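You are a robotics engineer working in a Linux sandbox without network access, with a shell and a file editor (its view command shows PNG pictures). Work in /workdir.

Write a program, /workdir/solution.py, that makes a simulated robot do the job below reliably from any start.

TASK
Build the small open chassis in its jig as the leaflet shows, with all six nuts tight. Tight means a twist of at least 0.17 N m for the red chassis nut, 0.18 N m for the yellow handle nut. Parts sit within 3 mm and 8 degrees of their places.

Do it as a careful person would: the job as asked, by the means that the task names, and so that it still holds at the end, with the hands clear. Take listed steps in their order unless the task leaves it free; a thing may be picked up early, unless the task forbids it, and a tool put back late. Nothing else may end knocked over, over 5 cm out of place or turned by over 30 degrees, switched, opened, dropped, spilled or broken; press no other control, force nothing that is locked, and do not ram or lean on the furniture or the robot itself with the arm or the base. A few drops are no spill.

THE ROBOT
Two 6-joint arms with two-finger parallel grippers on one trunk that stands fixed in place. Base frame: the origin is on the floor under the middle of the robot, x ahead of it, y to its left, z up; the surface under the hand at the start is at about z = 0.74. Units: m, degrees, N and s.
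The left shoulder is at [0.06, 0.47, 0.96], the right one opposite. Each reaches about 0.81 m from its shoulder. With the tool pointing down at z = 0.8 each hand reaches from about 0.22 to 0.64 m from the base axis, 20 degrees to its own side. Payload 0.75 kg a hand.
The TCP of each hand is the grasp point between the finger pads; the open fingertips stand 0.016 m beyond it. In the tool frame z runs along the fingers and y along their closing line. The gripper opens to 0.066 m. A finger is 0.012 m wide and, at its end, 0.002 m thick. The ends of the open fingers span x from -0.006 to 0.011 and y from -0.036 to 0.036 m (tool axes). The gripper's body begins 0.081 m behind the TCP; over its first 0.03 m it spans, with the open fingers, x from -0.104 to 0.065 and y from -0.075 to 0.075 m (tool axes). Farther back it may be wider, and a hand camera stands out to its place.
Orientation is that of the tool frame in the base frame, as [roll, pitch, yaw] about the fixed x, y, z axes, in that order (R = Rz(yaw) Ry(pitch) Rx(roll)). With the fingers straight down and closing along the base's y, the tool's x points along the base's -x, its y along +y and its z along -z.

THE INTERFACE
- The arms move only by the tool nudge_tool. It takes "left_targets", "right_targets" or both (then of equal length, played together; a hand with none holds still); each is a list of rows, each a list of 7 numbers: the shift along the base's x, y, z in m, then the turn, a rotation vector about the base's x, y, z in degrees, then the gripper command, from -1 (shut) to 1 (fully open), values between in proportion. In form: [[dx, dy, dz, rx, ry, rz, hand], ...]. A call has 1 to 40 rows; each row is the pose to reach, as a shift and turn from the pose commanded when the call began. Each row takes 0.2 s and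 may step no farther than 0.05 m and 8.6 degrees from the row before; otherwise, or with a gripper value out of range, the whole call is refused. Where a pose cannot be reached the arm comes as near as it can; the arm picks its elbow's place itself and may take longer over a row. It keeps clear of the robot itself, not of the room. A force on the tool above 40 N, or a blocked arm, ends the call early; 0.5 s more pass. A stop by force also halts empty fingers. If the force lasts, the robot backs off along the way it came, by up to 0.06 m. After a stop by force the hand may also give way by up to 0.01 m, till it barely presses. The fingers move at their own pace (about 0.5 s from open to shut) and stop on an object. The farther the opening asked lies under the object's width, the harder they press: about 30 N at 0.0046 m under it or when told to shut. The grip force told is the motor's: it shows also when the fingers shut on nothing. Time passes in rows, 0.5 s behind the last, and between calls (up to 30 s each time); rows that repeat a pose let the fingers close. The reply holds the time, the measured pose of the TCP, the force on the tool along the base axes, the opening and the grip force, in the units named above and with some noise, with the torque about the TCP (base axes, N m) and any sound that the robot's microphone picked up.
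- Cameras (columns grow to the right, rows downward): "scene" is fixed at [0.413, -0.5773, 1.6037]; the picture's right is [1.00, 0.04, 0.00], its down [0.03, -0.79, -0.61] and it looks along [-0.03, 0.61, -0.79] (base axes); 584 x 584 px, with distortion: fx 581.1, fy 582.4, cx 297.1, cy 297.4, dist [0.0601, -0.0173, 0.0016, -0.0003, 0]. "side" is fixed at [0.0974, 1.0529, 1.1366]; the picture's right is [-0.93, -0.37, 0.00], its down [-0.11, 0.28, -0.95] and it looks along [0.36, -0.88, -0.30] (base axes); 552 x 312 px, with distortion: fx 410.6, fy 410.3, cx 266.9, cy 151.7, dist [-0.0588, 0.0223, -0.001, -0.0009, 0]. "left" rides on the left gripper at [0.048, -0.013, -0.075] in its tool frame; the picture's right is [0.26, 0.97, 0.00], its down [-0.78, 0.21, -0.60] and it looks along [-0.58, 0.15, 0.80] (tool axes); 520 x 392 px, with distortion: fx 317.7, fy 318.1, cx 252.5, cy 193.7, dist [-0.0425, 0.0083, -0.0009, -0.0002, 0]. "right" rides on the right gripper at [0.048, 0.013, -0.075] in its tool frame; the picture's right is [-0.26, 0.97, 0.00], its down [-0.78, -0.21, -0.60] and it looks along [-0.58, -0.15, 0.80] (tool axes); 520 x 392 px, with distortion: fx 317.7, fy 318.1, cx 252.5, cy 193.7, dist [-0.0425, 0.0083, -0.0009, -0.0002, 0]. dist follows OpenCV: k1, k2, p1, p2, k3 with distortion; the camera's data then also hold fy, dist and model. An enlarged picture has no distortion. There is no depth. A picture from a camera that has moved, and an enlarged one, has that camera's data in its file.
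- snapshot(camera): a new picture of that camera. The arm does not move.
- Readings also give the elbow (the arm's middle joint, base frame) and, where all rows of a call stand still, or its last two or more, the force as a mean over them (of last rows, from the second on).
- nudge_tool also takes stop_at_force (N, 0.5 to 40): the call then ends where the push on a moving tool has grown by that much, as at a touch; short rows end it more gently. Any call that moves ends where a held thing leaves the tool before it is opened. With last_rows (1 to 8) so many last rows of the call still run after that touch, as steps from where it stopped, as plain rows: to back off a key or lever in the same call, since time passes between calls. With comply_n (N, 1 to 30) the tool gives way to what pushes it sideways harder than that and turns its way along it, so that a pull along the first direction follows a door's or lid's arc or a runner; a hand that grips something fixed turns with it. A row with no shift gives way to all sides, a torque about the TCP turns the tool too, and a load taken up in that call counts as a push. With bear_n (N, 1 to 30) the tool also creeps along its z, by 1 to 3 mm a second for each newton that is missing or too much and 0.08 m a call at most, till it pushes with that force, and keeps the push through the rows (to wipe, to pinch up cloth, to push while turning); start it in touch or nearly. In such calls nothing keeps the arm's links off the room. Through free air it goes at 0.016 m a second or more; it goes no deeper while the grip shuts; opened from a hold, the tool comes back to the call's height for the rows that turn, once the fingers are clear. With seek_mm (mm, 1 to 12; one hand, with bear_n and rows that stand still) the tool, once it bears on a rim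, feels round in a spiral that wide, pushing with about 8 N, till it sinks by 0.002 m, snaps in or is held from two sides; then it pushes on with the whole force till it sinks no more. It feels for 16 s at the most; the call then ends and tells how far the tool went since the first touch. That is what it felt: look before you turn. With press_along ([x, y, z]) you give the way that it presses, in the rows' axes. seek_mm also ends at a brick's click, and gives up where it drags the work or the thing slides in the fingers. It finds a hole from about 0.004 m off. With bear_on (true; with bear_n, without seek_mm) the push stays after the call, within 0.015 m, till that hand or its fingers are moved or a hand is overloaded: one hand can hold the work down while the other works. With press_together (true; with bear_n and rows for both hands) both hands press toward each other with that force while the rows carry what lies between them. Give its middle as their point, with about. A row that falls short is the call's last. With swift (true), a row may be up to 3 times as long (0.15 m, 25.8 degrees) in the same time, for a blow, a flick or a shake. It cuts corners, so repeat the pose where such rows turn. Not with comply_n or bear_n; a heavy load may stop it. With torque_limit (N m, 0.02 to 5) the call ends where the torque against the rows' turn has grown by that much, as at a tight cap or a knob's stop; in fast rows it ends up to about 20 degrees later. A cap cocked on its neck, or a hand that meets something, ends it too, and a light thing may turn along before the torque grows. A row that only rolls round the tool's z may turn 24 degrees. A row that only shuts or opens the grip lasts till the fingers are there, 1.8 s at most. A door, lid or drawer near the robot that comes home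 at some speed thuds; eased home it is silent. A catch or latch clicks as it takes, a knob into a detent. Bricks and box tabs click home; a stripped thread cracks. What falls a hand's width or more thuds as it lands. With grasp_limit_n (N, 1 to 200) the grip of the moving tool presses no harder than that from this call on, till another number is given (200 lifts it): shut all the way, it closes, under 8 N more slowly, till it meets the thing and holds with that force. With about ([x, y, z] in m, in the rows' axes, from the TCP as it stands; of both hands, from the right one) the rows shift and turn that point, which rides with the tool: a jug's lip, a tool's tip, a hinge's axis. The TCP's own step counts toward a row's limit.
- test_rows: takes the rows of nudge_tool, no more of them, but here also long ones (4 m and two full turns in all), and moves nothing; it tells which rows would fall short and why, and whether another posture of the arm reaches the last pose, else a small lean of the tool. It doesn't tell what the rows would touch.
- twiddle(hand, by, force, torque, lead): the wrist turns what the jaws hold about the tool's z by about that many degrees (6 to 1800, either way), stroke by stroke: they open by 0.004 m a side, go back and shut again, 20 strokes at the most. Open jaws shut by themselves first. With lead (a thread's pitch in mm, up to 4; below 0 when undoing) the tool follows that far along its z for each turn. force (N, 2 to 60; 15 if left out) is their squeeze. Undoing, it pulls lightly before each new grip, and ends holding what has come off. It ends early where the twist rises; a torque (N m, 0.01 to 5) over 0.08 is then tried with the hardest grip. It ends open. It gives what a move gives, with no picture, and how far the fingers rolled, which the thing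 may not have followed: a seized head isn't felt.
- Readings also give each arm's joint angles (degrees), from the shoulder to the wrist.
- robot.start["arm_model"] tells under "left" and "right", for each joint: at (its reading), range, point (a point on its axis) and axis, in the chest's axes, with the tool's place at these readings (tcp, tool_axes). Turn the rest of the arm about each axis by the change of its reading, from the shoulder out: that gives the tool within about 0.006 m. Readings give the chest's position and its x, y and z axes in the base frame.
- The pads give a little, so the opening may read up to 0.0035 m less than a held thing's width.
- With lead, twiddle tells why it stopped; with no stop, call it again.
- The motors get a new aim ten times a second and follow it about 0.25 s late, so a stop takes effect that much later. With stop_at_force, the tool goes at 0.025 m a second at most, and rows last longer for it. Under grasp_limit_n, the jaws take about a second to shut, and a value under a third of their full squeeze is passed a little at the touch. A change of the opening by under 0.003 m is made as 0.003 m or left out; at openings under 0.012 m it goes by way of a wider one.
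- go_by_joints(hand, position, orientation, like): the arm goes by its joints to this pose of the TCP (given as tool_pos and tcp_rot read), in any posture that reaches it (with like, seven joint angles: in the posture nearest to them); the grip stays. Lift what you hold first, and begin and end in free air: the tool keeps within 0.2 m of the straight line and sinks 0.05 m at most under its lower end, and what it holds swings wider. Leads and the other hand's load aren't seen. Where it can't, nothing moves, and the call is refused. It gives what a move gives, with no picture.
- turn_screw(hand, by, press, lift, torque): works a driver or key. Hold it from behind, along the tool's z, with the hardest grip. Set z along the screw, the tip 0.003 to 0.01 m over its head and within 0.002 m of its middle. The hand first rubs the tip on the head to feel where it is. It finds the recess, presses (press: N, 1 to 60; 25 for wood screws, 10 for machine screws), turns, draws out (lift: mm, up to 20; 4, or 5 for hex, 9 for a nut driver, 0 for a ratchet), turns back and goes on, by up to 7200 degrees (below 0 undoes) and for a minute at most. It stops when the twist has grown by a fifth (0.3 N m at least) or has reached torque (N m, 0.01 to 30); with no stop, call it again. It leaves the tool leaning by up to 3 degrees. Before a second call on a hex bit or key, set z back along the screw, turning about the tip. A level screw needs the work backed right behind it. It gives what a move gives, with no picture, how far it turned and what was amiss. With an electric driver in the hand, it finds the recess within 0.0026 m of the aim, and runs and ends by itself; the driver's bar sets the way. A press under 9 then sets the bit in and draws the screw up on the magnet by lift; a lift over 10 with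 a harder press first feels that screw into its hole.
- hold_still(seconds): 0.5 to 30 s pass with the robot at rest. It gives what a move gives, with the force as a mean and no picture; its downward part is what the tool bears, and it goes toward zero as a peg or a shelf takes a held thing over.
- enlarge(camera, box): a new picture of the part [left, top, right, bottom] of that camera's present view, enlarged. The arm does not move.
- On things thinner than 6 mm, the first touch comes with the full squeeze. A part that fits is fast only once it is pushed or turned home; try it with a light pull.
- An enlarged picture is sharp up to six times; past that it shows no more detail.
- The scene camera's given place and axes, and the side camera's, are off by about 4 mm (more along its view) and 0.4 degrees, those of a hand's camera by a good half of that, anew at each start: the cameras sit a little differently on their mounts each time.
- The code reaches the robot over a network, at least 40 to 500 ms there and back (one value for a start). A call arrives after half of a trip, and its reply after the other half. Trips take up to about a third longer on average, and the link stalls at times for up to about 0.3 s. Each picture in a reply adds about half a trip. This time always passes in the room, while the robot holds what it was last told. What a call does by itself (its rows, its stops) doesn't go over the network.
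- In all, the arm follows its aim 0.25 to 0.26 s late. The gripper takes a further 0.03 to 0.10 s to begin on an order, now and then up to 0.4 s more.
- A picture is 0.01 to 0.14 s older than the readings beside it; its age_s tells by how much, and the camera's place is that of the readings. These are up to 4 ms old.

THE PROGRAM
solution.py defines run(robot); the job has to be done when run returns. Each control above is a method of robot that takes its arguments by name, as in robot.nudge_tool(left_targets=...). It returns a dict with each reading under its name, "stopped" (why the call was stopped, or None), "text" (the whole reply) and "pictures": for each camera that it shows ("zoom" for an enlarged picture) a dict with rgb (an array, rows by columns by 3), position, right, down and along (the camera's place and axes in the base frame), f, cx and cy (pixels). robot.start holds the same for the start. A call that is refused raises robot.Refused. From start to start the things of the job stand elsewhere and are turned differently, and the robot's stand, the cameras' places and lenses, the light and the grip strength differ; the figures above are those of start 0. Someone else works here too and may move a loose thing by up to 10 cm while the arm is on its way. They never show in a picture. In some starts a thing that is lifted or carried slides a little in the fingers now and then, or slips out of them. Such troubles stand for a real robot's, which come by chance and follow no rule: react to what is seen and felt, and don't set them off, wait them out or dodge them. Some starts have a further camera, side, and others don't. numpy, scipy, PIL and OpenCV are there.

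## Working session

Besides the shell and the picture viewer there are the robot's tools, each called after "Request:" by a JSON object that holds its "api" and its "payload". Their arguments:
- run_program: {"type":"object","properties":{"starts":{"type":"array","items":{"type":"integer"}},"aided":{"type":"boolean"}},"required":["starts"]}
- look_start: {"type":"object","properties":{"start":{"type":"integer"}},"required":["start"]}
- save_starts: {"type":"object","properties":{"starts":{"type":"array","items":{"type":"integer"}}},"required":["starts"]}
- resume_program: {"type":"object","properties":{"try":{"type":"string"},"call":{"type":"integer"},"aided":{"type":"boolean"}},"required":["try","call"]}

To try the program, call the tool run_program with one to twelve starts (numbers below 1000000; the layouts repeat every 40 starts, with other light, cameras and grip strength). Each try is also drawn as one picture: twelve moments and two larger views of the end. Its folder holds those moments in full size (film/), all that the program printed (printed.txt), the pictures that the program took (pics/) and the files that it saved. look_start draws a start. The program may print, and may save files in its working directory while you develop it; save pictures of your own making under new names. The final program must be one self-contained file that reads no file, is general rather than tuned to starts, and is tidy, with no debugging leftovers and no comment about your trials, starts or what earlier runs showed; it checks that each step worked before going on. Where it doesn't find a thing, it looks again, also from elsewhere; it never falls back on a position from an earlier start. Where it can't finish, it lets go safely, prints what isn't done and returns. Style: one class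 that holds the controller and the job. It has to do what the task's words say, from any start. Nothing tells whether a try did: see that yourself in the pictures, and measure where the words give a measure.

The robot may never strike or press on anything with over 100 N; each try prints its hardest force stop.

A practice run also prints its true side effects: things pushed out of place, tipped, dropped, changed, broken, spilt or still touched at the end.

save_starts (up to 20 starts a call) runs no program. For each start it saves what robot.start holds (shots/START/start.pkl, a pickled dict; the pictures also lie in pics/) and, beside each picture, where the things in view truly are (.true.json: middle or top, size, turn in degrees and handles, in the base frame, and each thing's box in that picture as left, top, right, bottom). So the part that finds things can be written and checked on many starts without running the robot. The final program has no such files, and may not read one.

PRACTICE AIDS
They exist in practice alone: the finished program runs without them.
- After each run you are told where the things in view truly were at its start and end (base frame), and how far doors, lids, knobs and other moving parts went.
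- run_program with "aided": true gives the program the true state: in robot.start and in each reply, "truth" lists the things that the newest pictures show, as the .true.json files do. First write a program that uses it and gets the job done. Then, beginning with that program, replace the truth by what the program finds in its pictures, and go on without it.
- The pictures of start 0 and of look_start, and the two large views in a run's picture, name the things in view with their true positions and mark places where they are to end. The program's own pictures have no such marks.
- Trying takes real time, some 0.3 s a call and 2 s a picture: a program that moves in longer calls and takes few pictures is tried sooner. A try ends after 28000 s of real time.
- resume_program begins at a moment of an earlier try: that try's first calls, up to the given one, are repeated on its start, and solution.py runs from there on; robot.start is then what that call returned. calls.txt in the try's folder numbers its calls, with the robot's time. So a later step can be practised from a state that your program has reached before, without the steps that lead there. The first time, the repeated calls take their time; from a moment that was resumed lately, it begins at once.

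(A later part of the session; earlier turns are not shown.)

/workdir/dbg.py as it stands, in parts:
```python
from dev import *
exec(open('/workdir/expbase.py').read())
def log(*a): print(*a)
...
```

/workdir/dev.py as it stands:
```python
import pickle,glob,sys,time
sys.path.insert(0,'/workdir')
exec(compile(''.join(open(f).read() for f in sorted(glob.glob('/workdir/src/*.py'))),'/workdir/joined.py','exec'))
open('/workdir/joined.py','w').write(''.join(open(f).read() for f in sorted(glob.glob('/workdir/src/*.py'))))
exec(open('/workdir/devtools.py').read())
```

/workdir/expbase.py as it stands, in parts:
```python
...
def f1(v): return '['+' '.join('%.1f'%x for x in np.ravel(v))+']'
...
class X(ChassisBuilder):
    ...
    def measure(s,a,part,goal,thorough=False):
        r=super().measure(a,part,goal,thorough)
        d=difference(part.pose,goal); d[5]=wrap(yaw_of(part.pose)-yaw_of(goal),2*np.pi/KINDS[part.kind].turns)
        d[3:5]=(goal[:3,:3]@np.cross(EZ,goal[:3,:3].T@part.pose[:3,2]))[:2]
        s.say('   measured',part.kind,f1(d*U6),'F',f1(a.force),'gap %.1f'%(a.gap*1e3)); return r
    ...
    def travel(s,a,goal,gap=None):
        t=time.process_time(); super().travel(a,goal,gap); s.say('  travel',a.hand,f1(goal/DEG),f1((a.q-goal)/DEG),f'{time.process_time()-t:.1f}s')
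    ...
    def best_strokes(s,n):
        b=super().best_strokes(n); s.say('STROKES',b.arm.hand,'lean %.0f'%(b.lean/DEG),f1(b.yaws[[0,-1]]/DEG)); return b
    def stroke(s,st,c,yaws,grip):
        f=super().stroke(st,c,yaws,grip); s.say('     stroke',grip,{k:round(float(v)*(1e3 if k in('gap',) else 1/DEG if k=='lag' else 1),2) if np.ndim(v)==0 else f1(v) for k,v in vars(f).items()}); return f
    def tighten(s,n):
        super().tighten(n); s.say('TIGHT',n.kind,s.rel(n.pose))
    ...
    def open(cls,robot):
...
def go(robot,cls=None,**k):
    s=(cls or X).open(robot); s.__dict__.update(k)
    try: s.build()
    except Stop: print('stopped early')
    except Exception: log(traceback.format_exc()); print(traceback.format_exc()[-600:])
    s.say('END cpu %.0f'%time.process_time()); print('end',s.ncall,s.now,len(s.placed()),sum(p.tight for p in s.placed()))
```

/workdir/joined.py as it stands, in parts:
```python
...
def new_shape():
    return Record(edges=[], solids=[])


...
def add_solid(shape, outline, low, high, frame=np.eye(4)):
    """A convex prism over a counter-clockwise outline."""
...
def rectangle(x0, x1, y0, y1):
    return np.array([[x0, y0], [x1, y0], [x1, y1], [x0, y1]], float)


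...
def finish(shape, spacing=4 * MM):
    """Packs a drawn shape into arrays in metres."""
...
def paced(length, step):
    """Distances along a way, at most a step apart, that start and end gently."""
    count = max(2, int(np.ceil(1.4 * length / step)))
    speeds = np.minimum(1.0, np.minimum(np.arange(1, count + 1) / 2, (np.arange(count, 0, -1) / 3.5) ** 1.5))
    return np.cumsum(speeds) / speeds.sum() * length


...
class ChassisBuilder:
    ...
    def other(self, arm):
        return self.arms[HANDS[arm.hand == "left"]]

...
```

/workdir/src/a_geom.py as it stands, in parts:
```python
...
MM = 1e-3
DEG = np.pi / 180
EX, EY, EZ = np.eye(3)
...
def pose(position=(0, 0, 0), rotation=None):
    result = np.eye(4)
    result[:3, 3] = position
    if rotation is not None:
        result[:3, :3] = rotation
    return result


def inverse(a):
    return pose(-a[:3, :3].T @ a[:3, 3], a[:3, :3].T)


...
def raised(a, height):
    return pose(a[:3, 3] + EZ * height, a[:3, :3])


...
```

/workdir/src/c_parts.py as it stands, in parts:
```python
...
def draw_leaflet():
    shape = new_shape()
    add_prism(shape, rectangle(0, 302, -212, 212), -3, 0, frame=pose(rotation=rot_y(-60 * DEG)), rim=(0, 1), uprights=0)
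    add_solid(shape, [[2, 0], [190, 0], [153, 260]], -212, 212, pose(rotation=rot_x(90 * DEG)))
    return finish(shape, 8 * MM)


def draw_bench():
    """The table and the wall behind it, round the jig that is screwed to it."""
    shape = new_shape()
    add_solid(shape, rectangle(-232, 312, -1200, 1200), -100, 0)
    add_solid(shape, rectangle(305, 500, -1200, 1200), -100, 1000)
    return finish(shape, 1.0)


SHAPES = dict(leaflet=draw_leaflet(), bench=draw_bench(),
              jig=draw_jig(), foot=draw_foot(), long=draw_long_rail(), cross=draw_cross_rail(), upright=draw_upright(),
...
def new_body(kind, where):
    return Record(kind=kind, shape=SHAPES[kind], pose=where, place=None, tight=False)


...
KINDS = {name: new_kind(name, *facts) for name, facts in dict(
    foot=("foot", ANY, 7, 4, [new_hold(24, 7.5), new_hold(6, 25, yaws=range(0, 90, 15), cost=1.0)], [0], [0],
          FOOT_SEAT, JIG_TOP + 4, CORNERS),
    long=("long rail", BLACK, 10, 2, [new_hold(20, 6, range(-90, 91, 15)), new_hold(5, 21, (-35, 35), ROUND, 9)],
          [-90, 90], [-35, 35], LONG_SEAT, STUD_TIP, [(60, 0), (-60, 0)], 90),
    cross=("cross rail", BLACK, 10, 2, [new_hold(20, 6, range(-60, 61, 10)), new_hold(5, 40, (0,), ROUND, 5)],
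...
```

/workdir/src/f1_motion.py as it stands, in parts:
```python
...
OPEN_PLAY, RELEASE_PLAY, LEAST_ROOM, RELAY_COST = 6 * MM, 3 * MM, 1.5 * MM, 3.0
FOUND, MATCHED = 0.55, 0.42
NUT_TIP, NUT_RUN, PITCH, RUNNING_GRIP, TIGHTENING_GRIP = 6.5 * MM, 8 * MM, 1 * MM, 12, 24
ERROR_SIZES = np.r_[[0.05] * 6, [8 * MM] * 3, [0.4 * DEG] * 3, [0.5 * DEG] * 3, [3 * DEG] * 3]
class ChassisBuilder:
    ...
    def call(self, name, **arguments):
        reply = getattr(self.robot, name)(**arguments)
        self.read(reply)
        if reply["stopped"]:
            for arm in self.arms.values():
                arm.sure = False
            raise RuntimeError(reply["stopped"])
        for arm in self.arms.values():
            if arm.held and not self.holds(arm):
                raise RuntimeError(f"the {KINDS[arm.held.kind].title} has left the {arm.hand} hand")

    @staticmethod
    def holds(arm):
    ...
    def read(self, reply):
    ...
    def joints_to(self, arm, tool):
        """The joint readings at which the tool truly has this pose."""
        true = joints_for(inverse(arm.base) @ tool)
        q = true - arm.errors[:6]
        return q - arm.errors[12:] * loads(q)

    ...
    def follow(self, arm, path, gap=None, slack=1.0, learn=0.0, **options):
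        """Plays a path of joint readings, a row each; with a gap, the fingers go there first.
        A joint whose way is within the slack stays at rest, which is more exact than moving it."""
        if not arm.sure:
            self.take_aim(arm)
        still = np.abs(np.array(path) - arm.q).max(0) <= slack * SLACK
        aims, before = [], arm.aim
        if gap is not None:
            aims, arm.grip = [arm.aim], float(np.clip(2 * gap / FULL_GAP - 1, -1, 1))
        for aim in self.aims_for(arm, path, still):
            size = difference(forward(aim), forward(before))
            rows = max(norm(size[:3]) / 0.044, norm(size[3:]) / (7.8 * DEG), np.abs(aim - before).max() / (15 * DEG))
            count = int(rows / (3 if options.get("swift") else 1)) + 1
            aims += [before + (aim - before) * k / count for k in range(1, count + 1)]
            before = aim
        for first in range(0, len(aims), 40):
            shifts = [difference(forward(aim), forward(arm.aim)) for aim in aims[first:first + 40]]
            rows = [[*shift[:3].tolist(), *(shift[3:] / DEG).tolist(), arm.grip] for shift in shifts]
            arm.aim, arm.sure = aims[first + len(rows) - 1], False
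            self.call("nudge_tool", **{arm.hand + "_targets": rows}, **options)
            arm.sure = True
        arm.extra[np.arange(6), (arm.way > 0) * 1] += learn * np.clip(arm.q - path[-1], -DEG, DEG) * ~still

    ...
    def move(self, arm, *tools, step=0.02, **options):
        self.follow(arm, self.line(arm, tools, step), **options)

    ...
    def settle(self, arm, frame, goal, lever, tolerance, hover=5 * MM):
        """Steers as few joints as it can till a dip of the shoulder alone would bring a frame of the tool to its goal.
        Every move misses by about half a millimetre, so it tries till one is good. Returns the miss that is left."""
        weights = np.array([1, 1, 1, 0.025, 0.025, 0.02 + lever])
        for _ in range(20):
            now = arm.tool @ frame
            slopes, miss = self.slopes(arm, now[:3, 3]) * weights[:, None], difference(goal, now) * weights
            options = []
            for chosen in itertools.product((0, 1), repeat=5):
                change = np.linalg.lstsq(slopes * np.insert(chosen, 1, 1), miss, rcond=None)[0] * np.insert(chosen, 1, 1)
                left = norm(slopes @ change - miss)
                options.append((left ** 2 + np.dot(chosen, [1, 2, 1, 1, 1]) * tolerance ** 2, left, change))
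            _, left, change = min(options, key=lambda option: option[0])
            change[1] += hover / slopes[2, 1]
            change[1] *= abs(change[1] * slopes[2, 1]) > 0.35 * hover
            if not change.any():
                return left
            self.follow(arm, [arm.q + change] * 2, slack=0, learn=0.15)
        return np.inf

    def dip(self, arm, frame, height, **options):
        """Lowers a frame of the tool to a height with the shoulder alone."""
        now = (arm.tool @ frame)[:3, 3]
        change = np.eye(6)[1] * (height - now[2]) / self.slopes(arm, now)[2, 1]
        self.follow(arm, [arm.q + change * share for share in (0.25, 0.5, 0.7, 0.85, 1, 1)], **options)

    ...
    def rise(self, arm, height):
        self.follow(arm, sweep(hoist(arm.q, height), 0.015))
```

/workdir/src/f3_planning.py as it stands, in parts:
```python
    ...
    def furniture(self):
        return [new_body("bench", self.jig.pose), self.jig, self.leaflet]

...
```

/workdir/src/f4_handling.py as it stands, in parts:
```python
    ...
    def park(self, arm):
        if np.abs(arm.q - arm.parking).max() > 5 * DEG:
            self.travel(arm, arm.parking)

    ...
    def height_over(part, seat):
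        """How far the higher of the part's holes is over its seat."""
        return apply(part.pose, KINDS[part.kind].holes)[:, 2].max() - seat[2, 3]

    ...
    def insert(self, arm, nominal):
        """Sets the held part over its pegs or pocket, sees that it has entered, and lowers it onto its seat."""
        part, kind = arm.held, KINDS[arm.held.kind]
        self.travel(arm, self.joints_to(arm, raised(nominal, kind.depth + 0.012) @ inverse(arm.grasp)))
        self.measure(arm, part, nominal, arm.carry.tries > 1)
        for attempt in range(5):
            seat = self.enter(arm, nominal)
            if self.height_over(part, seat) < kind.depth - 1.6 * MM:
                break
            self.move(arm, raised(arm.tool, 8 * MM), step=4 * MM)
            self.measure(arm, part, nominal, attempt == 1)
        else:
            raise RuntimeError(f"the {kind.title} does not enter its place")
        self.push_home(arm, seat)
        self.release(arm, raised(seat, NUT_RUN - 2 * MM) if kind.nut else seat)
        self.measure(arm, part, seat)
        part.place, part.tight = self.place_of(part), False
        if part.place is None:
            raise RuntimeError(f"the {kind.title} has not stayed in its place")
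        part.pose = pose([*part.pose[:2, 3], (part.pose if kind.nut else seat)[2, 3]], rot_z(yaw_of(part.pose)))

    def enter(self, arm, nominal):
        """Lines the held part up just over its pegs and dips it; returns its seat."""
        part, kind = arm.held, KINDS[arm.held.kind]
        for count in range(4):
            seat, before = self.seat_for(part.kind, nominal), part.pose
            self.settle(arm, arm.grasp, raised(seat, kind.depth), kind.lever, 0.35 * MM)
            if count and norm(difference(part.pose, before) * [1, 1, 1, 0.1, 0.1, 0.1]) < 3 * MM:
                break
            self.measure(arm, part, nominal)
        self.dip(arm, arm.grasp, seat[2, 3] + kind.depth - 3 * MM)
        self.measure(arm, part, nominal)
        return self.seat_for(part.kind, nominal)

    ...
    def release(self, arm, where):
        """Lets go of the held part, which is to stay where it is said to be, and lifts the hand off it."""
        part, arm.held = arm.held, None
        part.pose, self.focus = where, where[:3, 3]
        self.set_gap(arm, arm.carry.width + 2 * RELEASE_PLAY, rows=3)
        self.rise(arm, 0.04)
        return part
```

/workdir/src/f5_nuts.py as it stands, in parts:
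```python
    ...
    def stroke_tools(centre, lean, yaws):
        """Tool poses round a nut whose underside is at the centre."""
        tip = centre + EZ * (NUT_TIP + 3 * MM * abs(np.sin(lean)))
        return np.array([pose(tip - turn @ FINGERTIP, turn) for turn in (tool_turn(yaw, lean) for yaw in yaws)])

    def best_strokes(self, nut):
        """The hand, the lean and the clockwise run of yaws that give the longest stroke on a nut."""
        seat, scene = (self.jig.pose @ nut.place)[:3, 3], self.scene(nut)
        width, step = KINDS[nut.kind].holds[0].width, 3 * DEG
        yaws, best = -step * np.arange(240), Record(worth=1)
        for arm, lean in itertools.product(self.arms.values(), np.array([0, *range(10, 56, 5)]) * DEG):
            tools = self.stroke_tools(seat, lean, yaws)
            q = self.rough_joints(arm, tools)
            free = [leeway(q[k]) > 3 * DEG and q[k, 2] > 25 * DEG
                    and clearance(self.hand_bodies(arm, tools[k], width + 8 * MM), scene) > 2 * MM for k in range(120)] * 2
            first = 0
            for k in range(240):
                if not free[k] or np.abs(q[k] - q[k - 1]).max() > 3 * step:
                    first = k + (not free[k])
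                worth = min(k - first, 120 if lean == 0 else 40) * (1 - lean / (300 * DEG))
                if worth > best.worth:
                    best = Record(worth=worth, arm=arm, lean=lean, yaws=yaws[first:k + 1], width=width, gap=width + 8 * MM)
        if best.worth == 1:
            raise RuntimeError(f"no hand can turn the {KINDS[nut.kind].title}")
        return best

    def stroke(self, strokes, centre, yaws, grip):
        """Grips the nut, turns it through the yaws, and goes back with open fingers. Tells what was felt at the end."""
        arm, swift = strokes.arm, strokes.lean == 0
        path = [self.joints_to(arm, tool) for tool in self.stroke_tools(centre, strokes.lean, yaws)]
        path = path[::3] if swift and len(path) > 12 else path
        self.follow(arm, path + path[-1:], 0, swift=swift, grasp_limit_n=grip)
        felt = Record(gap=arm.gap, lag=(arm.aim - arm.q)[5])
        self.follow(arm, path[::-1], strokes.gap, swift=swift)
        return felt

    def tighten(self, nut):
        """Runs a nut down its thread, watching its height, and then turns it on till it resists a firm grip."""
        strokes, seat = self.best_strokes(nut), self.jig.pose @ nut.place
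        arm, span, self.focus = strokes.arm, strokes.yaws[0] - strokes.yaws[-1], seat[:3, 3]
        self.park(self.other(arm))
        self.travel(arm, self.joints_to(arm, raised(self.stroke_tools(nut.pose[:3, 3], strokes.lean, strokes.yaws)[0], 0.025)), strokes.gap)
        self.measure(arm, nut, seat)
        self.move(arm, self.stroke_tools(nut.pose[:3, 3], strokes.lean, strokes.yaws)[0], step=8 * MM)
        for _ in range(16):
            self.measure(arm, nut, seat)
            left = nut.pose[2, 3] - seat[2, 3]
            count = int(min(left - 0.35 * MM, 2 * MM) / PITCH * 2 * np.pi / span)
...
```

```bash
cd /workdir && cat > ed.py <<'E'
def sub(f,a,b,cnt=1):
    s=open('/workdir/src/'+f).read(); assert a in s,(f,a); open('/workdir/src/'+f,'w').write(s.replace(a,b,cnt))
def cut(f,a,b,new):
    s=open('/workdir/src/'+f).read(); i=s.index(a); j=s.index(b,i) if b else len(s); open('/workdir/src/'+f,'w').write(s[:i]+new+s[j:])
E
python3 - <<'E'
from ed import *
sub('a_geom.py','''    return pose(-a[:3, :3].T @ a[:3, 3], a[:3, :3].T)''','''    return np.linalg.inv(a)''')
sub('c_parts.py','''SHAPES = dict(leaflet=draw_leaflet(), bench=draw_bench(),''','''def draw_stand():
    """The plate that carries the arms, in the base frame."""
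    shape = new_shape()
    add_solid(shape, rectangle(-200, 172, -620, 620), 600, 842)
    return finish(shape, 1.0)


SHAPES = dict(leaflet=draw_leaflet(), bench=draw_bench(), stand=draw_stand(),''')
sub('f3_planning.py','[new_body("bench", self.jig.pose), self.jig','[new_body("stand", np.eye(4)), new_body("bench", self.jig.pose), self.jig')
sub('f1_motion.py','''                raise RuntimeError(f"the {KINDS[arm.held.kind].title} has left the {arm.hand} hand")
''','''                raise RuntimeError(f"the {KINDS[arm.held.kind].title} has left the {arm.hand} hand")
        return reply
''')
sub('f1_motion.py','''            self.call("nudge_tool", **{arm.hand + "_targets": rows}, **options)
            arm.sure = True
''','''            arm.sure = "out of reach" not in self.call("nudge_tool", **{arm.hand + "_targets": rows}, **options)["text"]
''')
sub('f1_motion.py','''        for _ in range(20):
            now = arm.tool @ frame''','''        for count in range(30):
            now, worth = arm.tool @ frame, tolerance * (1 + max(count - 10, 0) / 12)''')
sub('f1_motion.py','[1, 2, 1, 1, 1]) * tolerance ** 2','[1, 2, 1, 1, 1]) * worth ** 2')
sub('f1_motion.py','''        Every move misses by about half a millimetre, so it tries till one is good. Returns the miss that is left."""
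        weights = np.array([1, 1, 1, 0.025, 0.025, 0.02 + lever])''','''        Every move misses by about half a millimetre, so it tries till one is good. Returns the miss that is left."""
        weights = np.array([1, 1, 1, 0.012 + 0.15 * lever, 0.012 + 0.15 * lever, 0.01 + lever])''')
sub('f4_handling.py','''        self.dip(arm, arm.grasp, seat[2, 3] + kind.depth - 3 * MM)
        self.measure(arm, part, nominal)
        return''','''        for depth in (3 * MM, 5 * MM):
            self.dip(arm, arm.grasp, seat[2, 3] + kind.depth - depth)
            self.measure(arm, part, nominal)
            if not 0.4 * MM < kind.depth - self.height_over(part, seat) < ENTERED:
                break
        return''')
sub('f4_handling.py','< kind.depth - 1.6 * MM:','< kind.depth - ENTERED:')
sub('f1_motion.py','FOUND, MATCHED = 0.55, 0.42','FOUND, MATCHED, ENTERED = 0.55, 0.42, 1.6 * MM')
sub('f1_motion.py','TIGHTENING_GRIP = 6.5 * MM','TIGHTENING_GRIP = 7 * MM')
cut('f5_nuts.py','    def stroke(self','    def tighten','''    def stroke(self, strokes, centre, span, grip):
        """Grips the nut, turns it through the span, and goes back with open fingers. Tells what was felt at the end."""
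        arm, swift = strokes.arm, bool(strokes.lean == 0 and span > 90 * DEG)
        yaws = strokes.start - paced(span, (22 if swift else 7) * DEG)
        path = [self.joints_to(arm, tool) for tool in self.stroke_tools(centre, strokes.lean, [strokes.start, *yaws])]
        self.follow(arm, path + path[-1:], 0, swift=swift, grasp_limit_n=grip)
        felt = Record(gap=arm.gap, lag=(arm.aim - arm.q)[5], lags=(arm.q - path[-1]) / DEG, torque=arm.torque * 10, force=arm.force)
        self.follow(arm, path[::-1], strokes.gap, swift=swift)
        return felt

''')
sub('f5_nuts.py','yaws=yaws[first:k + 1], width=width, gap','start=yaws[first], span=(k - first) * step, gap')
cut('f5_nuts.py','        arm, span, self.focus =','        self.rise(arm, 0.04)','''        arm, self.focus = strokes.arm, seat[:3, 3]
        self.park(self.other(arm))

        def start():
            return self.stroke_tools(nut.pose[:3, 3], strokes.lean, [strokes.start])[0]
        self.travel(arm, self.joints_to(arm, raised(start(), 0.025)), strokes.gap)
        self.measure(arm, nut, seat)
        self.move(arm, start(), step=8 * MM)
        for _ in range(16):
            self.measure(arm, nut, seat)
            left = nut.pose[2, 3] - seat[2, 3]
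            count = int(min(left - 0.35 * MM, 2 * MM) / PITCH * 2 * np.pi / strokes.span)
            if count < 1:
                break
            for _ in range(count):
                self.stroke(strokes, nut.pose[:3, 3] - EZ * min(left, MM), strokes.span, RUNNING_GRIP)
        else:
            raise RuntimeError(f"the {KINDS[nut.kind].title} does not run down")
        centre, span, resisted = np.r_[nut.pose[:2, 3], seat[2, 3]], min(strokes.span, 60 * DEG), 0
        for _ in range(int(700 * DEG / span)):
            felt = self.stroke(strokes, centre, span, TIGHTENING_GRIP)
            resisted += felt.lag > 1.5 * DEG
            if resisted == 2:
                break
''')
E
python3 - <<'E'
s=open('/workdir/expbase.py').read()
s=s.replace("f1(b.yaws[[0,-1]]/DEG))","round(b.start/DEG),round(b.span/DEG))")
open('/workdir/expbase.py','w').write(s)
E
cat > e10.py <<'E'
def run(robot): go(robot,MAXSET=6)
E
python3 build.py devtools.py expbase.py e10.py && OMP_NUM_THREADS=1 python3 p1.py 4 2>&1 | tail -3
```

```text
    try: b=s.best_strokes(p); out.append(f'[{b.arm.hand[0]}{b.lean/DEG:.0f}:{(b.yaws[0]-b.yaws[-1])/DEG:.0f}]')
                                                                              ^^^^^^
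AttributeError: 'types.SimpleNamespace' object has no attribute 'yaws'
```

```bash
cd /workdir && sed -i 's/(b.yaws\[0\]-b.yaws\[-1\])/b.span/' p1.py && (OMP_NUM_THREADS=1 python3 p1.py 4 16 10 2>&1 | tail -3 > /tmp/a.txt &) ; OMP_NUM_THREADS=1 python3 p1.py 8 18 6; sleep 15; cat /tmp/a.txt
```

```text
8 [428.  10.] 9 park [60, -30] | foot r0.5/l5/x0 l0.5/l-0/x0 r0.5/l-0/x0 r1.7/l20/x0 | long l1.0/l20/x-15 l1.0/l15/x-30 | cross l3.8/l35/x-30 l0.6/l10/x-20 | red r0.2/l5/x0 [r0:327] r2.7/l40/x0 [l0:327] r0.1/l-0/x0 [r0:327] r1.3/l20/x0 [l0:327] | carrier r1.6/l10/x-20 r2.3/l20/x-20 | upright l2.5/l35/x0 l0.1/l-0/x0 | handle r0.8/l15/x-24 | yellow r0.1/l-0/x0 [r0:327] r2.5/l35/x0 [l0:327]
18 [429.  57.] 20 park [60, 0] | foot r1.0/l15/x0 l0.6/l-0/x0 r0.5/l-0/x0 l1.4/l15/x0s | long l0.4/l10/x0 l0.2/l-0/x0 | cross l1.1/l20/x-10 l0.8/l10/x-30 | red r0.5/l15/x0 [r10:78] r0.1/l-0/x0> l0.1/l-0/x0 [l0:327] r3.3/l45/x0 [l0:327] r2.5/l35/x0 [l0:327] | carrier r1.8/l15/x-20 r6.7/l45/x-40 | upright l1.5/l25/x0 l0.1/l-0/x0 | handle r1.5/l25/x-24 | yellow r0.3/l5/x0 [r0:327] r0.1/l-0/x0> l0.1/l-0/x0 [l0:327]
6 [484. 109.] 23 park [60, -60] | foot l2.0/l25/x0s l0.5/l5/x0 r0.1/l5/x0> l0.4/l-0/x0 r0.1/l-0/x0> l0.5/l-0/x0 | long l0.6/l15/x0 l0.1/l-0/x0 | cross l0.9/l15/x-10 l0.5/l10/x-20 | red r1.8/l35/x0 [l45:45] r0.4/l15/x0 [l0:327] r0.1/l5/x0> l0.1/l-0/x0 [l0:327] r0.1/l5/x0> l0.1/l-0/x0 [l0:327] | carrier l3.9/l35/x-30 r2.1/l-0/x0> l1.5/l10/x-20 | upright l1.6/l25/x0 l0.0/l-0/x0 | handle l0.2/l5/x-8 | yellow r1.5/l25/x0 [l20:120] r0.1/l-0/x0> l0.1/l-0/x0 [l0:327]
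4 [425.  31.] 11 park [60, -30] | foot r0.7/l5/x0 l0.5/l-0/x0 r0.5/l-0/x0 l0.6/l-0/x0 | long l3.0/l-0/x-75 l0.1/l-0/x0 | cross l2.1/l25/x-20 l0.5/l10/x-20 | red r0.3/l10/x0 [r0:327] r3.2/l45/x0 [l0:327] r0.1/l-0/x0 [r0:327] r1.7/l25/x0 [l0:327] | carrier r1.6/l10/x-20 r3.3/l25/x-30 | upright l2.1/l30/x0 l0.1/l-0/x0 | handle r1.0/l20/x-16 | yellow r0.2/l5/x0 [r0:327] r3.0/l35/x0 [l0:327]
16 [421. 100.] 22 park [0, -60] | foot l1.3/l15/x0s r0.5/l-0/x0 l0.5/l-0/x0 l0.6/l-0/x0 | long l0.2/l-0/x0 l0.1/l-0/x0 | cross l0.5/l10/x-20 l0.5/l10/x-20 | red r0.9/l20/x0 [l25:63] r0.2/l5/x0 [l0:327] r0.1/l-0/x0> l0.1/l-0/x0 [l0:327] r0.1/l-0/x0> l0.1/l-0/x0 [l0:327] | carrier r3.1/l25/x-30 r2.1/l-0/x0> l1.6/l10/x-20 | upright l0.5/l15/x0 l0.1/l-0/x0 | handle l1.4/l15/x-24 | yellow r0.8/l15/x0 [l0:123] r0.1/l-0/x0> l0.1/l-0/x0 [l0:327]
10 [433. 100.] 20 park [90, -60] | foot l1.4/l15/x0s l0.5/l-0/x0 l2.2/l25/x0s l2.7/l30/x0s | long l0.2/l5/x0 l0.1/l-0/x0 | cross l0.5/l10/x-20 l0.5/l10/x-20 | red r1.0/l20/x0 [l35:60] r0.2/l5/x0 [r0:330] r1.3/l30/x0> l0.1/l-0/x0 [l0:327] r0.1/l-0/x0> l0.1/l-0/x0 [l0:327] | carrier r3.3/l30/x-20 r2.2/l-0/x0> l1.6/l10/x-20 | upright l0.8/l20/x0 l0.0/l-0/x0 | handle l0.2/l5/x-8 | yellow r0.8/l15/x0 [l10:120] r0.1/l-0/x0> l0.1/l-0/x0 [l0:327]
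```

Request:
{"api": "run_program", "payload": {"starts": [0,2,4,12,13,17,19,7]}}

```text
start 0: the program ran to its end; ended at 2183 s after 931 calls; force stops 0; side effects: none; picture: runs/024_start0/film.png
truly, at the start (base frame, m): chassis foot middle [0.298, 0.329, 0.773], turned -86.0 degrees; chassis foot middle [0.303, 0.027, 0.773], turned 134.0 degrees; chassis foot middle [0.352, 0.258, 0.773], turned -58.0 degrees; chassis foot middle [0.533, -0.024, 0.773], turned -162.0 degrees; long black rail middle [0.429, 0.329, 0.755], turned 1.0 degrees; black cross rail middle [0.496, 0.438, 0.791], turned 13.0 degrees; silver upright middle [0.319, 0.455, 0.77], turned -45.0 degrees; blue board carrier middle [0.495, -0.078, 0.748], turned 0.0 degrees; long black rail middle [0.461, 0.377, 0.755], turned 2.0 degrees; black cross rail middle [0.55, 0.542, 0.791], turned -21.0 degrees; silver upright middle [0.625, 0.405, 0.77], turned 64.0 degrees; blue board carrier middle [0.561, -0.189, 0.748], turned -16.0 degrees; orange carrying handle middle [0.379, -0.033, 0.758], turned 5.0 degrees; red chassis nut middle [0.315, -0.109, 0.747], turned -87.0 degrees; red chassis nut middle [0.641, -0.127, 0.747], turned 156.0 degrees; red chassis nut middle [0.386, -0.107, 0.747], turned 89.0 degrees
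truly, at the end (base frame, m): chassis foot middle [0.54, 0.24, 0.781], turned -90.0 degrees; chassis foot middle [0.54, 0.06, 0.781], turned 178.0 degrees; chassis foot middle [0.42, 0.06, 0.781], turned -92.0 degrees; chassis foot middle [0.42, 0.24, 0.781], turned -89.0 degrees; long black rail middle [0.419, 0.15, 0.778], turned -90.0 degrees; black cross rail middle [0.48, 0.06, 0.834], turned 0.0 degrees; silver upright middle [0.319, 0.455, 0.77], turned -45.0 degrees; blue board carrier middle [0.495, -0.078, 0.748], turned 0.0 degrees; long black rail middle [0.54, 0.151, 0.778], turned -89.0 degrees; black cross rail middle [0.479, 0.239, 0.834], turned 0.0 degrees; silver upright middle [0.625, 0.405, 0.77], turned 64.0 degrees; blue board carrier middle [0.561, -0.189, 0.748], turned -16.0 degrees; orange carrying handle middle [0.379, -0.033, 0.758], turned 5.0 degrees; red chassis nut middle [0.54, 0.06, 0.81], turned -116.0 degrees; red chassis nut middle [0.641, -0.127, 0.747], turned 156.0 degrees; red chassis nut middle [0.42, 0.06, 0.81], turned 63.0 degrees
691 1454s the red nut has not come tight
737 1636s the red nut has not come tight
757 1683s stopped in row 15 (left hand): the held thing left the tool; the commanded pose is now the measured one
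802 1807s the red nut has not come tight
845 1932s the red nut has not come tight
888 2055s the red nut has not come tight
931 2182s the red nut has not come tight
stopped early
end 931 2181.5 9 1

start 2: the program ran to its end; ended at 2095 s after 1036 calls; force stops 2, the hardest at 47 N; side effects: none; picture: runs/024_start2/film.png
truly, at the start (base frame, m): chassis foot middle [0.298, 0.116, 0.773], turned 171.0 degrees; chassis foot middle [0.306, 0.06, 0.773], turned -136.0 degrees; chassis foot middle [0.326, -0.166, 0.773], turned -121.0 degrees; chassis foot middle [0.417, -0.292, 0.773], turned 110.0 degrees; long black rail middle [0.435, 0.182, 0.755], turned 1.0 degrees; black cross rail middle [0.496, 0.301, 0.791], turned -4.0 degrees; silver upright middle [0.697, 0.244, 0.77], turned -151.0 degrees; blue board carrier middle [0.503, -0.221, 0.748], turned -7.0 degrees; long black rail middle [0.501, 0.237, 0.755], turned -8.0 degrees; black cross rail middle [0.523, 0.372, 0.791], turned -15.0 degrees; silver upright middle [0.408, 0.139, 0.77], turned -28.0 degrees; blue board carrier middle [0.537, -0.299, 0.748], turned 0.0 degrees; orange carrying handle middle [0.471, -0.154, 0.758], turned 1.0 degrees; red chassis nut middle [0.354, -0.284, 0.747], turned 84.0 degrees; red chassis nut middle [0.402, -0.401, 0.747], turned -35.0 degrees; red chassis nut middle [0.53, -0.341, 0.747], turned -8.0 degrees
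truly, at the end (base frame, m): chassis foot middle [0.42, 0.09, 0.781], turned 88.0 degrees; chassis foot middle [0.54, 0.09, 0.781], turned -90.0 degrees; chassis foot middle [0.54, -0.09, 0.781], turned 90.0 degrees; chassis foot middle [0.42, -0.09, 0.781], turned 180.0 degrees; long black rail middle [0.421, 0.001, 0.778], turned 90.0 degrees; black cross rail middle [0.48, 0.09, 0.834], turned 0.0 degrees; silver upright middle [0.697, 0.244, 0.77], turned -151.0 degrees; blue board carrier middle [0.503, -0.221, 0.748], turned -7.0 degrees; long black rail middle [0.54, 0.0, 0.778], turned -90.0 degrees; black cross rail middle [0.48, -0.09, 0.834], turned 180.0 degrees; silver upright middle [0.408, 0.139, 0.77], turned -28.0 degrees; blue board carrier middle [0.537, -0.299, 0.748], turned 0.0 degrees; orange carrying handle middle [0.471, -0.154, 0.758], turned 1.0 degrees; red chassis nut middle [0.354, -0.284, 0.747], turned 84.0 degrees; red chassis nut middle [0.402, -0.401, 0.747], turned -35.0 degrees; red chassis nut middle [0.585, -0.006, 0.747], turned -45.0 degrees
164 263s the foot does not enter its place
515 656s the cross rail is not where it was
524 675s the cross rail is not where it was
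702 933s stopped in row 7 (right hand): the held thing left the tool; the commanded pose is now the measured one
887 1618s stopped in row 5 (right hand): the force on the tool passed its limit at 47 N (the readings are from after the stop); the commanded pose is now the me
942 1788s stopped in row 6 (right hand): the force on the tool passed its limit at 47 N (the readings are from after the stop); the commanded pose is now the me
1036 2094s the cameras do not see the red nut where it should be
stopped early
end 1036 2094.0 9 0

start 4: the program ran to its end; ended at 1591 s after 716 calls; force stops 0; side effects: none; picture: runs/024_start4/film.png
truly, at the start (base frame, m): chassis foot middle [0.283, -0.075, 0.773], turned -156.0 degrees; chassis foot middle [0.246, 0.155, 0.773], turned 85.0 degrees; chassis foot middle [0.291, 0.074, 0.773], turned -92.0 degrees; chassis foot middle [0.316, -0.305, 0.773], turned 10.0 degrees; long black rail middle [0.393, 0.153, 0.755], turned 2.0 degrees; black cross rail middle [0.472, 0.259, 0.791], turned -4.0 degrees; silver upright middle [0.351, 0.428, 0.77], turned -157.0 degrees; blue board carrier middle [0.445, -0.236, 0.748], turned -1.0 degrees; long black rail middle [0.413, 0.206, 0.755], turned 0.0 degrees; black cross rail middle [0.476, 0.346, 0.791], turned 15.0 degrees; silver upright middle [0.342, 0.319, 0.77], turned 49.0 degrees; blue board carrier middle [0.424, -0.307, 0.748], turned -21.0 degrees; orange carrying handle middle [0.416, -0.186, 0.758], turned -3.0 degrees; red chassis nut middle [0.648, -0.336, 0.747], turned -38.0 degrees; red chassis nut middle [0.271, -0.382, 0.747], turned 14.0 degrees; red chassis nut middle [0.265, -0.222, 0.747], turned -153.0 degrees
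truly, at the end (base frame, m): chassis foot middle [0.37, -0.09, 0.781], turned -90.0 degrees; chassis foot middle [0.37, 0.09, 0.781], turned 0.0 degrees; chassis foot middle [0.49, 0.09, 0.781], turned -90.0 degrees; chassis foot middle [0.49, -0.09, 0.781], turned -2.0 degrees; long black rail middle [0.371, -0.001, 0.778], turned -90.0 degrees; black cross rail middle [0.43, -0.089, 0.834], turned 180.0 degrees; silver upright middle [0.351, 0.428, 0.77], turned -157.0 degrees; blue board carrier middle [0.445, -0.236, 0.748], turned -1.0 degrees; long black rail middle [0.491, 0.0, 0.778], turned -90.0 degrees; black cross rail middle [0.431, 0.09, 0.834], turned 0.0 degrees; silver upright middle [0.342, 0.319, 0.77], turned 49.0 degrees; blue board carrier middle [0.424, -0.307, 0.748], turned -21.0 degrees; orange carrying handle middle [0.416, -0.186, 0.758], turned -3.0 degrees; red chassis nut middle [0.648, -0.336, 0.747], turned -38.0 degrees; red chassis nut middle [0.271, -0.382, 0.747], turned 14.0 degrees; red chassis nut middle [0.265, -0.222, 0.747], turned -153.0 degrees
259 482s the hand's camera does not see the long rail
591 1100s the red nut has not come tight
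632 1212s the red nut has not come tight
650 1248s stopped in row 11 (right hand): the held thing left the tool; the commanded pose is now the measured one
685 1360s the foot is not where it was
698 1436s the foot is not where it was
716 1590s the foot is not where it was
stopped early
end 716 1590.2 8 1

start 12: the program ran to its end; ended at 1654 s after 875 calls; force stops 0; side effects: none; picture: runs/024_start12/film.png
truly, at the start (base frame, m): chassis foot middle [0.347, 0.054, 0.773], turned 24.0 degrees; chassis foot middle [0.494, -0.126, 0.773], turned 40.0 degrees; chassis foot middle [0.344, -0.201, 0.773], turned -118.0 degrees; chassis foot middle [0.346, -0.063, 0.773], turned 67.0 degrees; long black rail middle [0.512, 0.262, 0.755], turned -5.0 degrees; black cross rail middle [0.477, 0.395, 0.791], turned -10.0 degrees; silver upright middle [0.361, 0.525, 0.77], turned -91.0 degrees; blue board carrier middle [0.687, -0.205, 0.748], turned 81.0 degrees; long black rail middle [0.473, 0.326, 0.755], turned -8.0 degrees; black cross rail middle [0.517, 0.472, 0.791], turned -11.0 degrees; silver upright middle [0.641, 0.36, 0.77], turned 40.0 degrees; blue board carrier middle [0.509, -0.24, 0.748], turned -93.0 degrees; orange carrying handle middle [0.509, -0.076, 0.758], turned -3.0 degrees; red chassis nut middle [0.414, -0.241, 0.747], turned 92.0 degrees; red chassis nut middle [0.491, -0.391, 0.747], turned 153.0 degrees; red chassis nut middle [0.45, -0.183, 0.747], turned 137.0 degrees
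truly, at the end (base frame, m): chassis foot middle [0.471, 0.008, 0.787], turned -140.0 degrees; chassis foot middle [0.47, 0.19, 0.781], turned 90.0 degrees; chassis foot middle [0.59, 0.19, 0.782], turned -90.0 degrees; chassis foot middle [0.591, 0.01, 0.782], turned 90.0 degrees; long black rail middle [0.591, 0.1, 0.778], turned -90.0 degrees; black cross rail middle [0.53, 0.189, 0.835], turned 0.0 degrees; silver upright middle [0.361, 0.525, 0.77], turned -91.0 degrees; blue board carrier middle [0.687, -0.205, 0.748], turned 81.0 degrees; long black rail middle [0.471, 0.099, 0.781], turned -90.0 degrees; black cross rail middle [0.533, 0.009, 0.838], turned 1.0 degrees; silver upright middle [0.641, 0.36, 0.77], turned 40.0 degrees; blue board carrier middle [0.509, -0.24, 0.748], turned -93.0 degrees; orange carrying handle middle [0.509, -0.076, 0.758], turned -3.0 degrees; red chassis nut middle [0.414, -0.241, 0.747], turned 92.0 degrees; red chassis nut middle [0.471, 0.008, 0.819], turned 123.0 degrees; red chassis nut middle [0.593, 0.01, 0.811], turned -152.0 degrees
712 1287s stopped in row 9 (left hand): the held thing left the tool; the commanded pose is now the measured one
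827 1586s stopped in row 24 (left hand): the held thing left the tool; the commanded pose is now the measured one
847 1616s stopped in row 13 (left hand): the held thing left the tool; the commanded pose is now the measured one
857 1630s the left arm finds no clear way
863 1638s the left arm finds no clear way
869 1646s the left arm finds no clear way
875 1654s the left arm finds no clear way
stopped early
end 875 1654.2 10 1

start 13: the program ran to its end; ended at 1572 s after 904 calls; force stops 5, the hardest at 47 N; side effects: fr cross0 is still touched; picture: runs/024_start13/film.png
truly, at the start (base frame, m): chassis foot middle [0.34, 0.294, 0.773], turned 135.0 degrees; chassis foot middle [0.353, 0.358, 0.773], turned 144.0 degrees; chassis foot middle [0.365, 0.237, 0.773], turned -1.0 degrees; chassis foot middle [0.377, 0.113, 0.773], turned -42.0 degrees; long black rail middle [0.482, 0.162, 0.755], turned 4.0 degrees; black cross rail middle [0.463, 0.294, 0.791], turned 2.0 degrees; silver upright middle [0.661, 0.336, 0.77], turned 62.0 degrees; blue board carrier middle [0.5, -0.254, 0.748], turned 151.0 degrees; long black rail middle [0.509, 0.228, 0.755], turned 2.0 degrees; black cross rail middle [0.507, 0.356, 0.791], turned 6.0 degrees; silver upright middle [0.4, 0.38, 0.77], turned 49.0 degrees; blue board carrier middle [0.429, -0.441, 0.748], turned 18.0 degrees; orange carrying handle middle [0.488, -0.161, 0.758], turned -7.0 degrees; red chassis nut middle [0.591, -0.45, 0.747], turned -154.0 degrees; red chassis nut middle [0.463, -0.335, 0.747], turned 137.0 degrees; red chassis nut middle [0.403, -0.326, 0.747], turned -150.0 degrees
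truly, at the end (base frame, m): chassis foot middle [0.59, -0.09, 0.781], turned 90.0 degrees; chassis foot middle [0.47, -0.09, 0.781], turned 180.0 degrees; chassis foot middle [0.47, 0.09, 0.781], turned 0.0 degrees; chassis foot middle [0.59, 0.09, 0.781], turned 179.0 degrees; long black rail middle [0.589, -0.001, 0.778], turned -90.0 degrees; black cross rail middle [0.531, 0.09, 0.834], turned 0.0 degrees; silver upright middle [0.661, 0.336, 0.77], turned 62.0 degrees; blue board carrier middle [0.5, -0.254, 0.748], turned 151.0 degrees; long black rail middle [0.469, 0.0, 0.778], turned 90.0 degrees; black cross rail middle [0.53, -0.09, 0.834], turned 180.0 degrees; silver upright middle [0.4, 0.38, 0.77], turned 49.0 degrees; blue board carrier middle [0.429, -0.441, 0.748], turned 18.0 degrees; orange carrying handle middle [0.488, -0.161, 0.758], turned -7.0 degrees; red chassis nut middle [0.59, 0.09, 0.81], turned 71.0 degrees; red chassis nut middle [0.463, -0.335, 0.747], turned 137.0 degrees; red chassis nut middle [0.403, -0.326, 0.747], turned -150.0 degrees
300 440s a foot is not to be found
819 1435s the red nut does not run down
845 1492s stopped in row 1 (left hand): the force on the tool passed its limit at 47 N (the readings are from after the stop); the commanded pose is now the mea
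860 1512s stopped in row 9 (left hand): the force on the tool passed its limit at 40 N (the readings are from after the stop); the commanded pose is now the mea
875 1531s stopped in row 9 (left hand): the force on the tool passed its limit at 40 N (the readings are from after the stop); the commanded pose is now the mea
890 1551s stopped in row 9 (left hand): the force on the tool passed its limit at 40 N (the readings are from after the stop); the commanded pose is now the mea
904 1572s stopped in row 9 (left hand): the force on the tool passed its limit at 40 N (the readings are from after the stop); the commanded pose is now the mea
stopped early
end 904 1571.8 9 0

start 17: the program ran to its end; ended at 2361 s after 1133 calls; force stops 0; side effects: none; picture: runs/024_start17/film.png
truly, at the start (base frame, m): chassis foot middle [0.404, 0.142, 0.773], turned -51.0 degrees; chassis foot middle [0.344, 0.141, 0.773], turned 159.0 degrees; chassis foot middle [0.402, 0.026, 0.773], turned 146.0 degrees; chassis foot middle [0.619, -0.05, 0.773], turned 177.0 degrees; long black rail middle [0.509, 0.337, 0.755], turned -2.0 degrees; black cross rail middle [0.651, 0.452, 0.791], turned -5.0 degrees; silver upright middle [0.436, 0.458, 0.77], turned 142.0 degrees; blue board carrier middle [0.524, -0.102, 0.748], turned 2.0 degrees; long black rail middle [0.552, 0.393, 0.755], turned -3.0 degrees; black cross rail middle [0.63, 0.538, 0.791], turned 4.0 degrees; silver upright middle [0.36, 0.237, 0.77], turned -48.0 degrees; blue board carrier middle [0.485, -0.301, 0.748], turned 135.0 degrees; orange carrying handle middle [0.443, -0.042, 0.758], turned -177.0 degrees; red chassis nut middle [0.379, -0.28, 0.747], turned 99.0 degrees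; red chassis nut middle [0.455, -0.183, 0.747], turned -82.0 degrees; red chassis nut middle [0.644, -0.149, 0.747], turned -144.0 degrees
truly, at the end (base frame, m): chassis foot middle [0.47, 0.06, 0.781], turned -2.0 degrees; chassis foot middle [0.59, 0.24, 0.781], turned -180.0 degrees; chassis foot middle [0.59, 0.06, 0.781], turned 179.0 degrees; chassis foot middle [0.47, 0.24, 0.781], turned -90.0 degrees; long black rail middle [0.47, 0.149, 0.778], turned -90.0 degrees; black cross rail middle [0.53, 0.239, 0.834], turned 0.0 degrees; silver upright middle [0.436, 0.458, 0.77], turned 142.0 degrees; blue board carrier middle [0.524, -0.102, 0.748], turned 2.0 degrees; long black rail middle [0.59, 0.149, 0.778], turned -90.0 degrees; black cross rail middle [0.53, 0.06, 0.834], turned -1.0 degrees; silver upright middle [0.36, 0.237, 0.77], turned -48.0 degrees; blue board carrier middle [0.485, -0.301, 0.748], turned 135.0 degrees; orange carrying handle middle [0.443, -0.042, 0.758], turned -177.0 degrees; red chassis nut middle [0.379, -0.28, 0.747], turned 99.0 degrees; red chassis nut middle [0.59, 0.06, 0.81], turned -89.0 degrees; red chassis nut middle [0.644, -0.149, 0.747], turned -144.0 degrees
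883 1601s the red nut has not come tight
928 1731s the red nut has not come tight
973 1861s the red nut has not come tight
1018 1990s the red nut has not come tight
1042 2105s stopped in row 19 (left hand): the held thing left the tool; the commanded pose is now the measured one
1088 2229s the red nut has not come tight
1133 2359s the red nut has not come tight
stopped early
end 1133 2359.3 9 1

start 19: the program ran to its end; ended at 1652 s after 830 calls; force stops 0; side effects: none; picture: runs/024_start19/film.png
truly, at the start (base frame, m): chassis foot middle [0.398, 0.115, 0.773], turned -169.0 degrees; chassis foot middle [0.396, -0.02, 0.773], turned 19.0 degrees; chassis foot middle [0.338, 0.183, 0.773], turned -166.0 degrees; chassis foot middle [0.406, 0.046, 0.773], turned -72.0 degrees; long black rail middle [0.448, 0.251, 0.755], turned -8.0 degrees; black cross rail middle [0.607, 0.321, 0.791], turned -9.0 degrees; silver upright middle [0.567, 0.533, 0.77], turned -64.0 degrees; blue board carrier middle [0.732, -0.294, 0.748], turned -88.0 degrees; long black rail middle [0.432, 0.44, 0.755], turned 179.0 degrees; black cross rail middle [0.602, 0.372, 0.791], turned 2.0 degrees; silver upright middle [0.711, 0.38, 0.77], turned -50.0 degrees; blue board carrier middle [0.496, -0.381, 0.748], turned 118.0 degrees; orange carrying handle middle [0.477, -0.122, 0.758], turned 8.0 degrees; red chassis nut middle [0.377, -0.355, 0.747], turned -148.0 degrees; red chassis nut middle [0.524, -0.211, 0.747], turned -130.0 degrees; red chassis nut middle [0.526, -0.277, 0.747], turned 178.0 degrees
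truly, at the end (base frame, m): chassis foot middle [0.47, -0.04, 0.781], turned 180.0 degrees; chassis foot middle [0.59, 0.14, 0.781], turned 90.0 degrees; chassis foot middle [0.47, 0.14, 0.781], turned -90.0 degrees; chassis foot middle [0.59, -0.04, 0.781], turned -90.0 degrees; long black rail middle [0.591, 0.051, 0.778], turned -90.0 degrees; black cross rail middle [0.53, 0.14, 0.834], turned 1.0 degrees; silver upright middle [0.567, 0.533, 0.77], turned -64.0 degrees; blue board carrier middle [0.732, -0.294, 0.748], turned -88.0 degrees; long black rail middle [0.471, 0.049, 0.778], turned 90.0 degrees; black cross rail middle [0.531, -0.04, 0.834], turned 180.0 degrees; silver upright middle [0.711, 0.38, 0.77], turned -50.0 degrees; blue board carrier middle [0.496, -0.381, 0.748], turned 118.0 degrees; orange carrying handle middle [0.477, -0.122, 0.758], turned 8.0 degrees; red chassis nut middle [0.59, -0.04, 0.81], turned 33.0 degrees; red chassis nut middle [0.524, -0.211, 0.747], turned -130.0 degrees; red chassis nut middle [0.526, -0.277, 0.747], turned 178.0 degrees
275 425s a foot is not to be found
416 683s the cross rail cannot be taken as planned
543 890s the red nut is not where it was
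552 909s the red nut is not where it was
561 929s the red nut is not where it was
570 956s the red nut is not where it was
830 1651s the red nut has not come tight
stopped early
end 830 1651.0 9 0

start 7: the program ran to its end; ended at 1826 s after 829 calls; force stops 5, the hardest at 96 N; side effects: fr cross1 is still touched; picture: runs/024_start7/film.png
truly, at the start (base frame, m): chassis foot middle [0.479, 0.255, 0.773], turned 34.0 degrees; chassis foot middle [0.311, 0.329, 0.773], turned -6.0 degrees; chassis foot middle [0.531, -0.331, 0.773], turned -115.0 degrees; chassis foot middle [0.316, -0.042, 0.773], turned 11.0 degrees; long black rail middle [0.374, 0.107, 0.755], turned 18.0 degrees; black cross rail middle [0.633, 0.24, 0.791], turned 7.0 degrees; silver upright middle [0.416, 0.303, 0.77], turned 53.0 degrees; blue board carrier middle [0.443, -0.27, 0.748], turned -8.0 degrees; long black rail middle [0.437, 0.176, 0.755], turned -1.0 degrees; black cross rail middle [0.62, 0.319, 0.791], turned -30.0 degrees; silver upright middle [0.345, 0.24, 0.77], turned 25.0 degrees; blue board carrier middle [0.504, -0.451, 0.748], turned -101.0 degrees; orange carrying handle middle [0.46, -0.222, 0.758], turned 0.0 degrees; red chassis nut middle [0.308, -0.122, 0.747], turned 15.0 degrees; red chassis nut middle [0.323, -0.304, 0.747], turned 49.0 degrees; red chassis nut middle [0.645, -0.343, 0.747], turned 92.0 degrees
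truly, at the end (base frame, m): chassis foot middle [0.54, 0.04, 0.781], turned 0.0 degrees; chassis foot middle [0.42, 0.04, 0.781], turned -90.0 degrees; chassis foot middle [0.42, -0.14, 0.781], turned -90.0 degrees; chassis foot middle [0.54, -0.14, 0.781], turned -90.0 degrees; long black rail middle [0.541, -0.051, 0.778], turned 90.0 degrees; black cross rail middle [0.48, -0.14, 0.834], turned 180.0 degrees; silver upright middle [0.416, 0.303, 0.77], turned 53.0 degrees; blue board carrier middle [0.443, -0.27, 0.748], turned -8.0 degrees; long black rail middle [0.421, -0.049, 0.778], turned -90.0 degrees; black cross rail middle [0.481, 0.041, 0.834], turned 0.0 degrees; silver upright middle [0.345, 0.24, 0.77], turned 25.0 degrees; blue board carrier middle [0.504, -0.451, 0.748], turned -101.0 degrees; orange carrying handle middle [0.46, -0.222, 0.758], turned 0.0 degrees; red chassis nut middle [0.54, 0.04, 0.81], turned 60.0 degrees; red chassis nut middle [0.323, -0.304, 0.747], turned 49.0 degrees; red chassis nut middle [0.645, -0.343, 0.747], turned 92.0 degrees
720 1584s the red nut has not come tight
746 1667s stopped in row 9 (left hand): the arm was blocked (hand on something outside); the commanded pose is now the measured one
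765 1701s stopped in row 10 (left hand): the force on the tool passed its limit at 96 N (the readings are from after the stop); the commanded pose is now the me
785 1737s stopped in row 1 (left hand): the force on the tool passed its limit at 40 N (the readings are from after the stop); the commanded pose is now the mea
801 1766s stopped in row 9 (left hand): the force on the tool passed its limit at 40 N (the readings are from after the stop); the commanded pose is now the mea
815 1796s stopped in row 9 (left hand): the force on the tool passed its limit at 40 N (the readings are from after the stop); the commanded pose is now the mea
829 1826s stopped in row 10 (left hand): the force on the tool passed its limit at 40 N (the readings are from after the stop); the commanded pose is now the me
stopped early
end 829 1825.7 9 0
```

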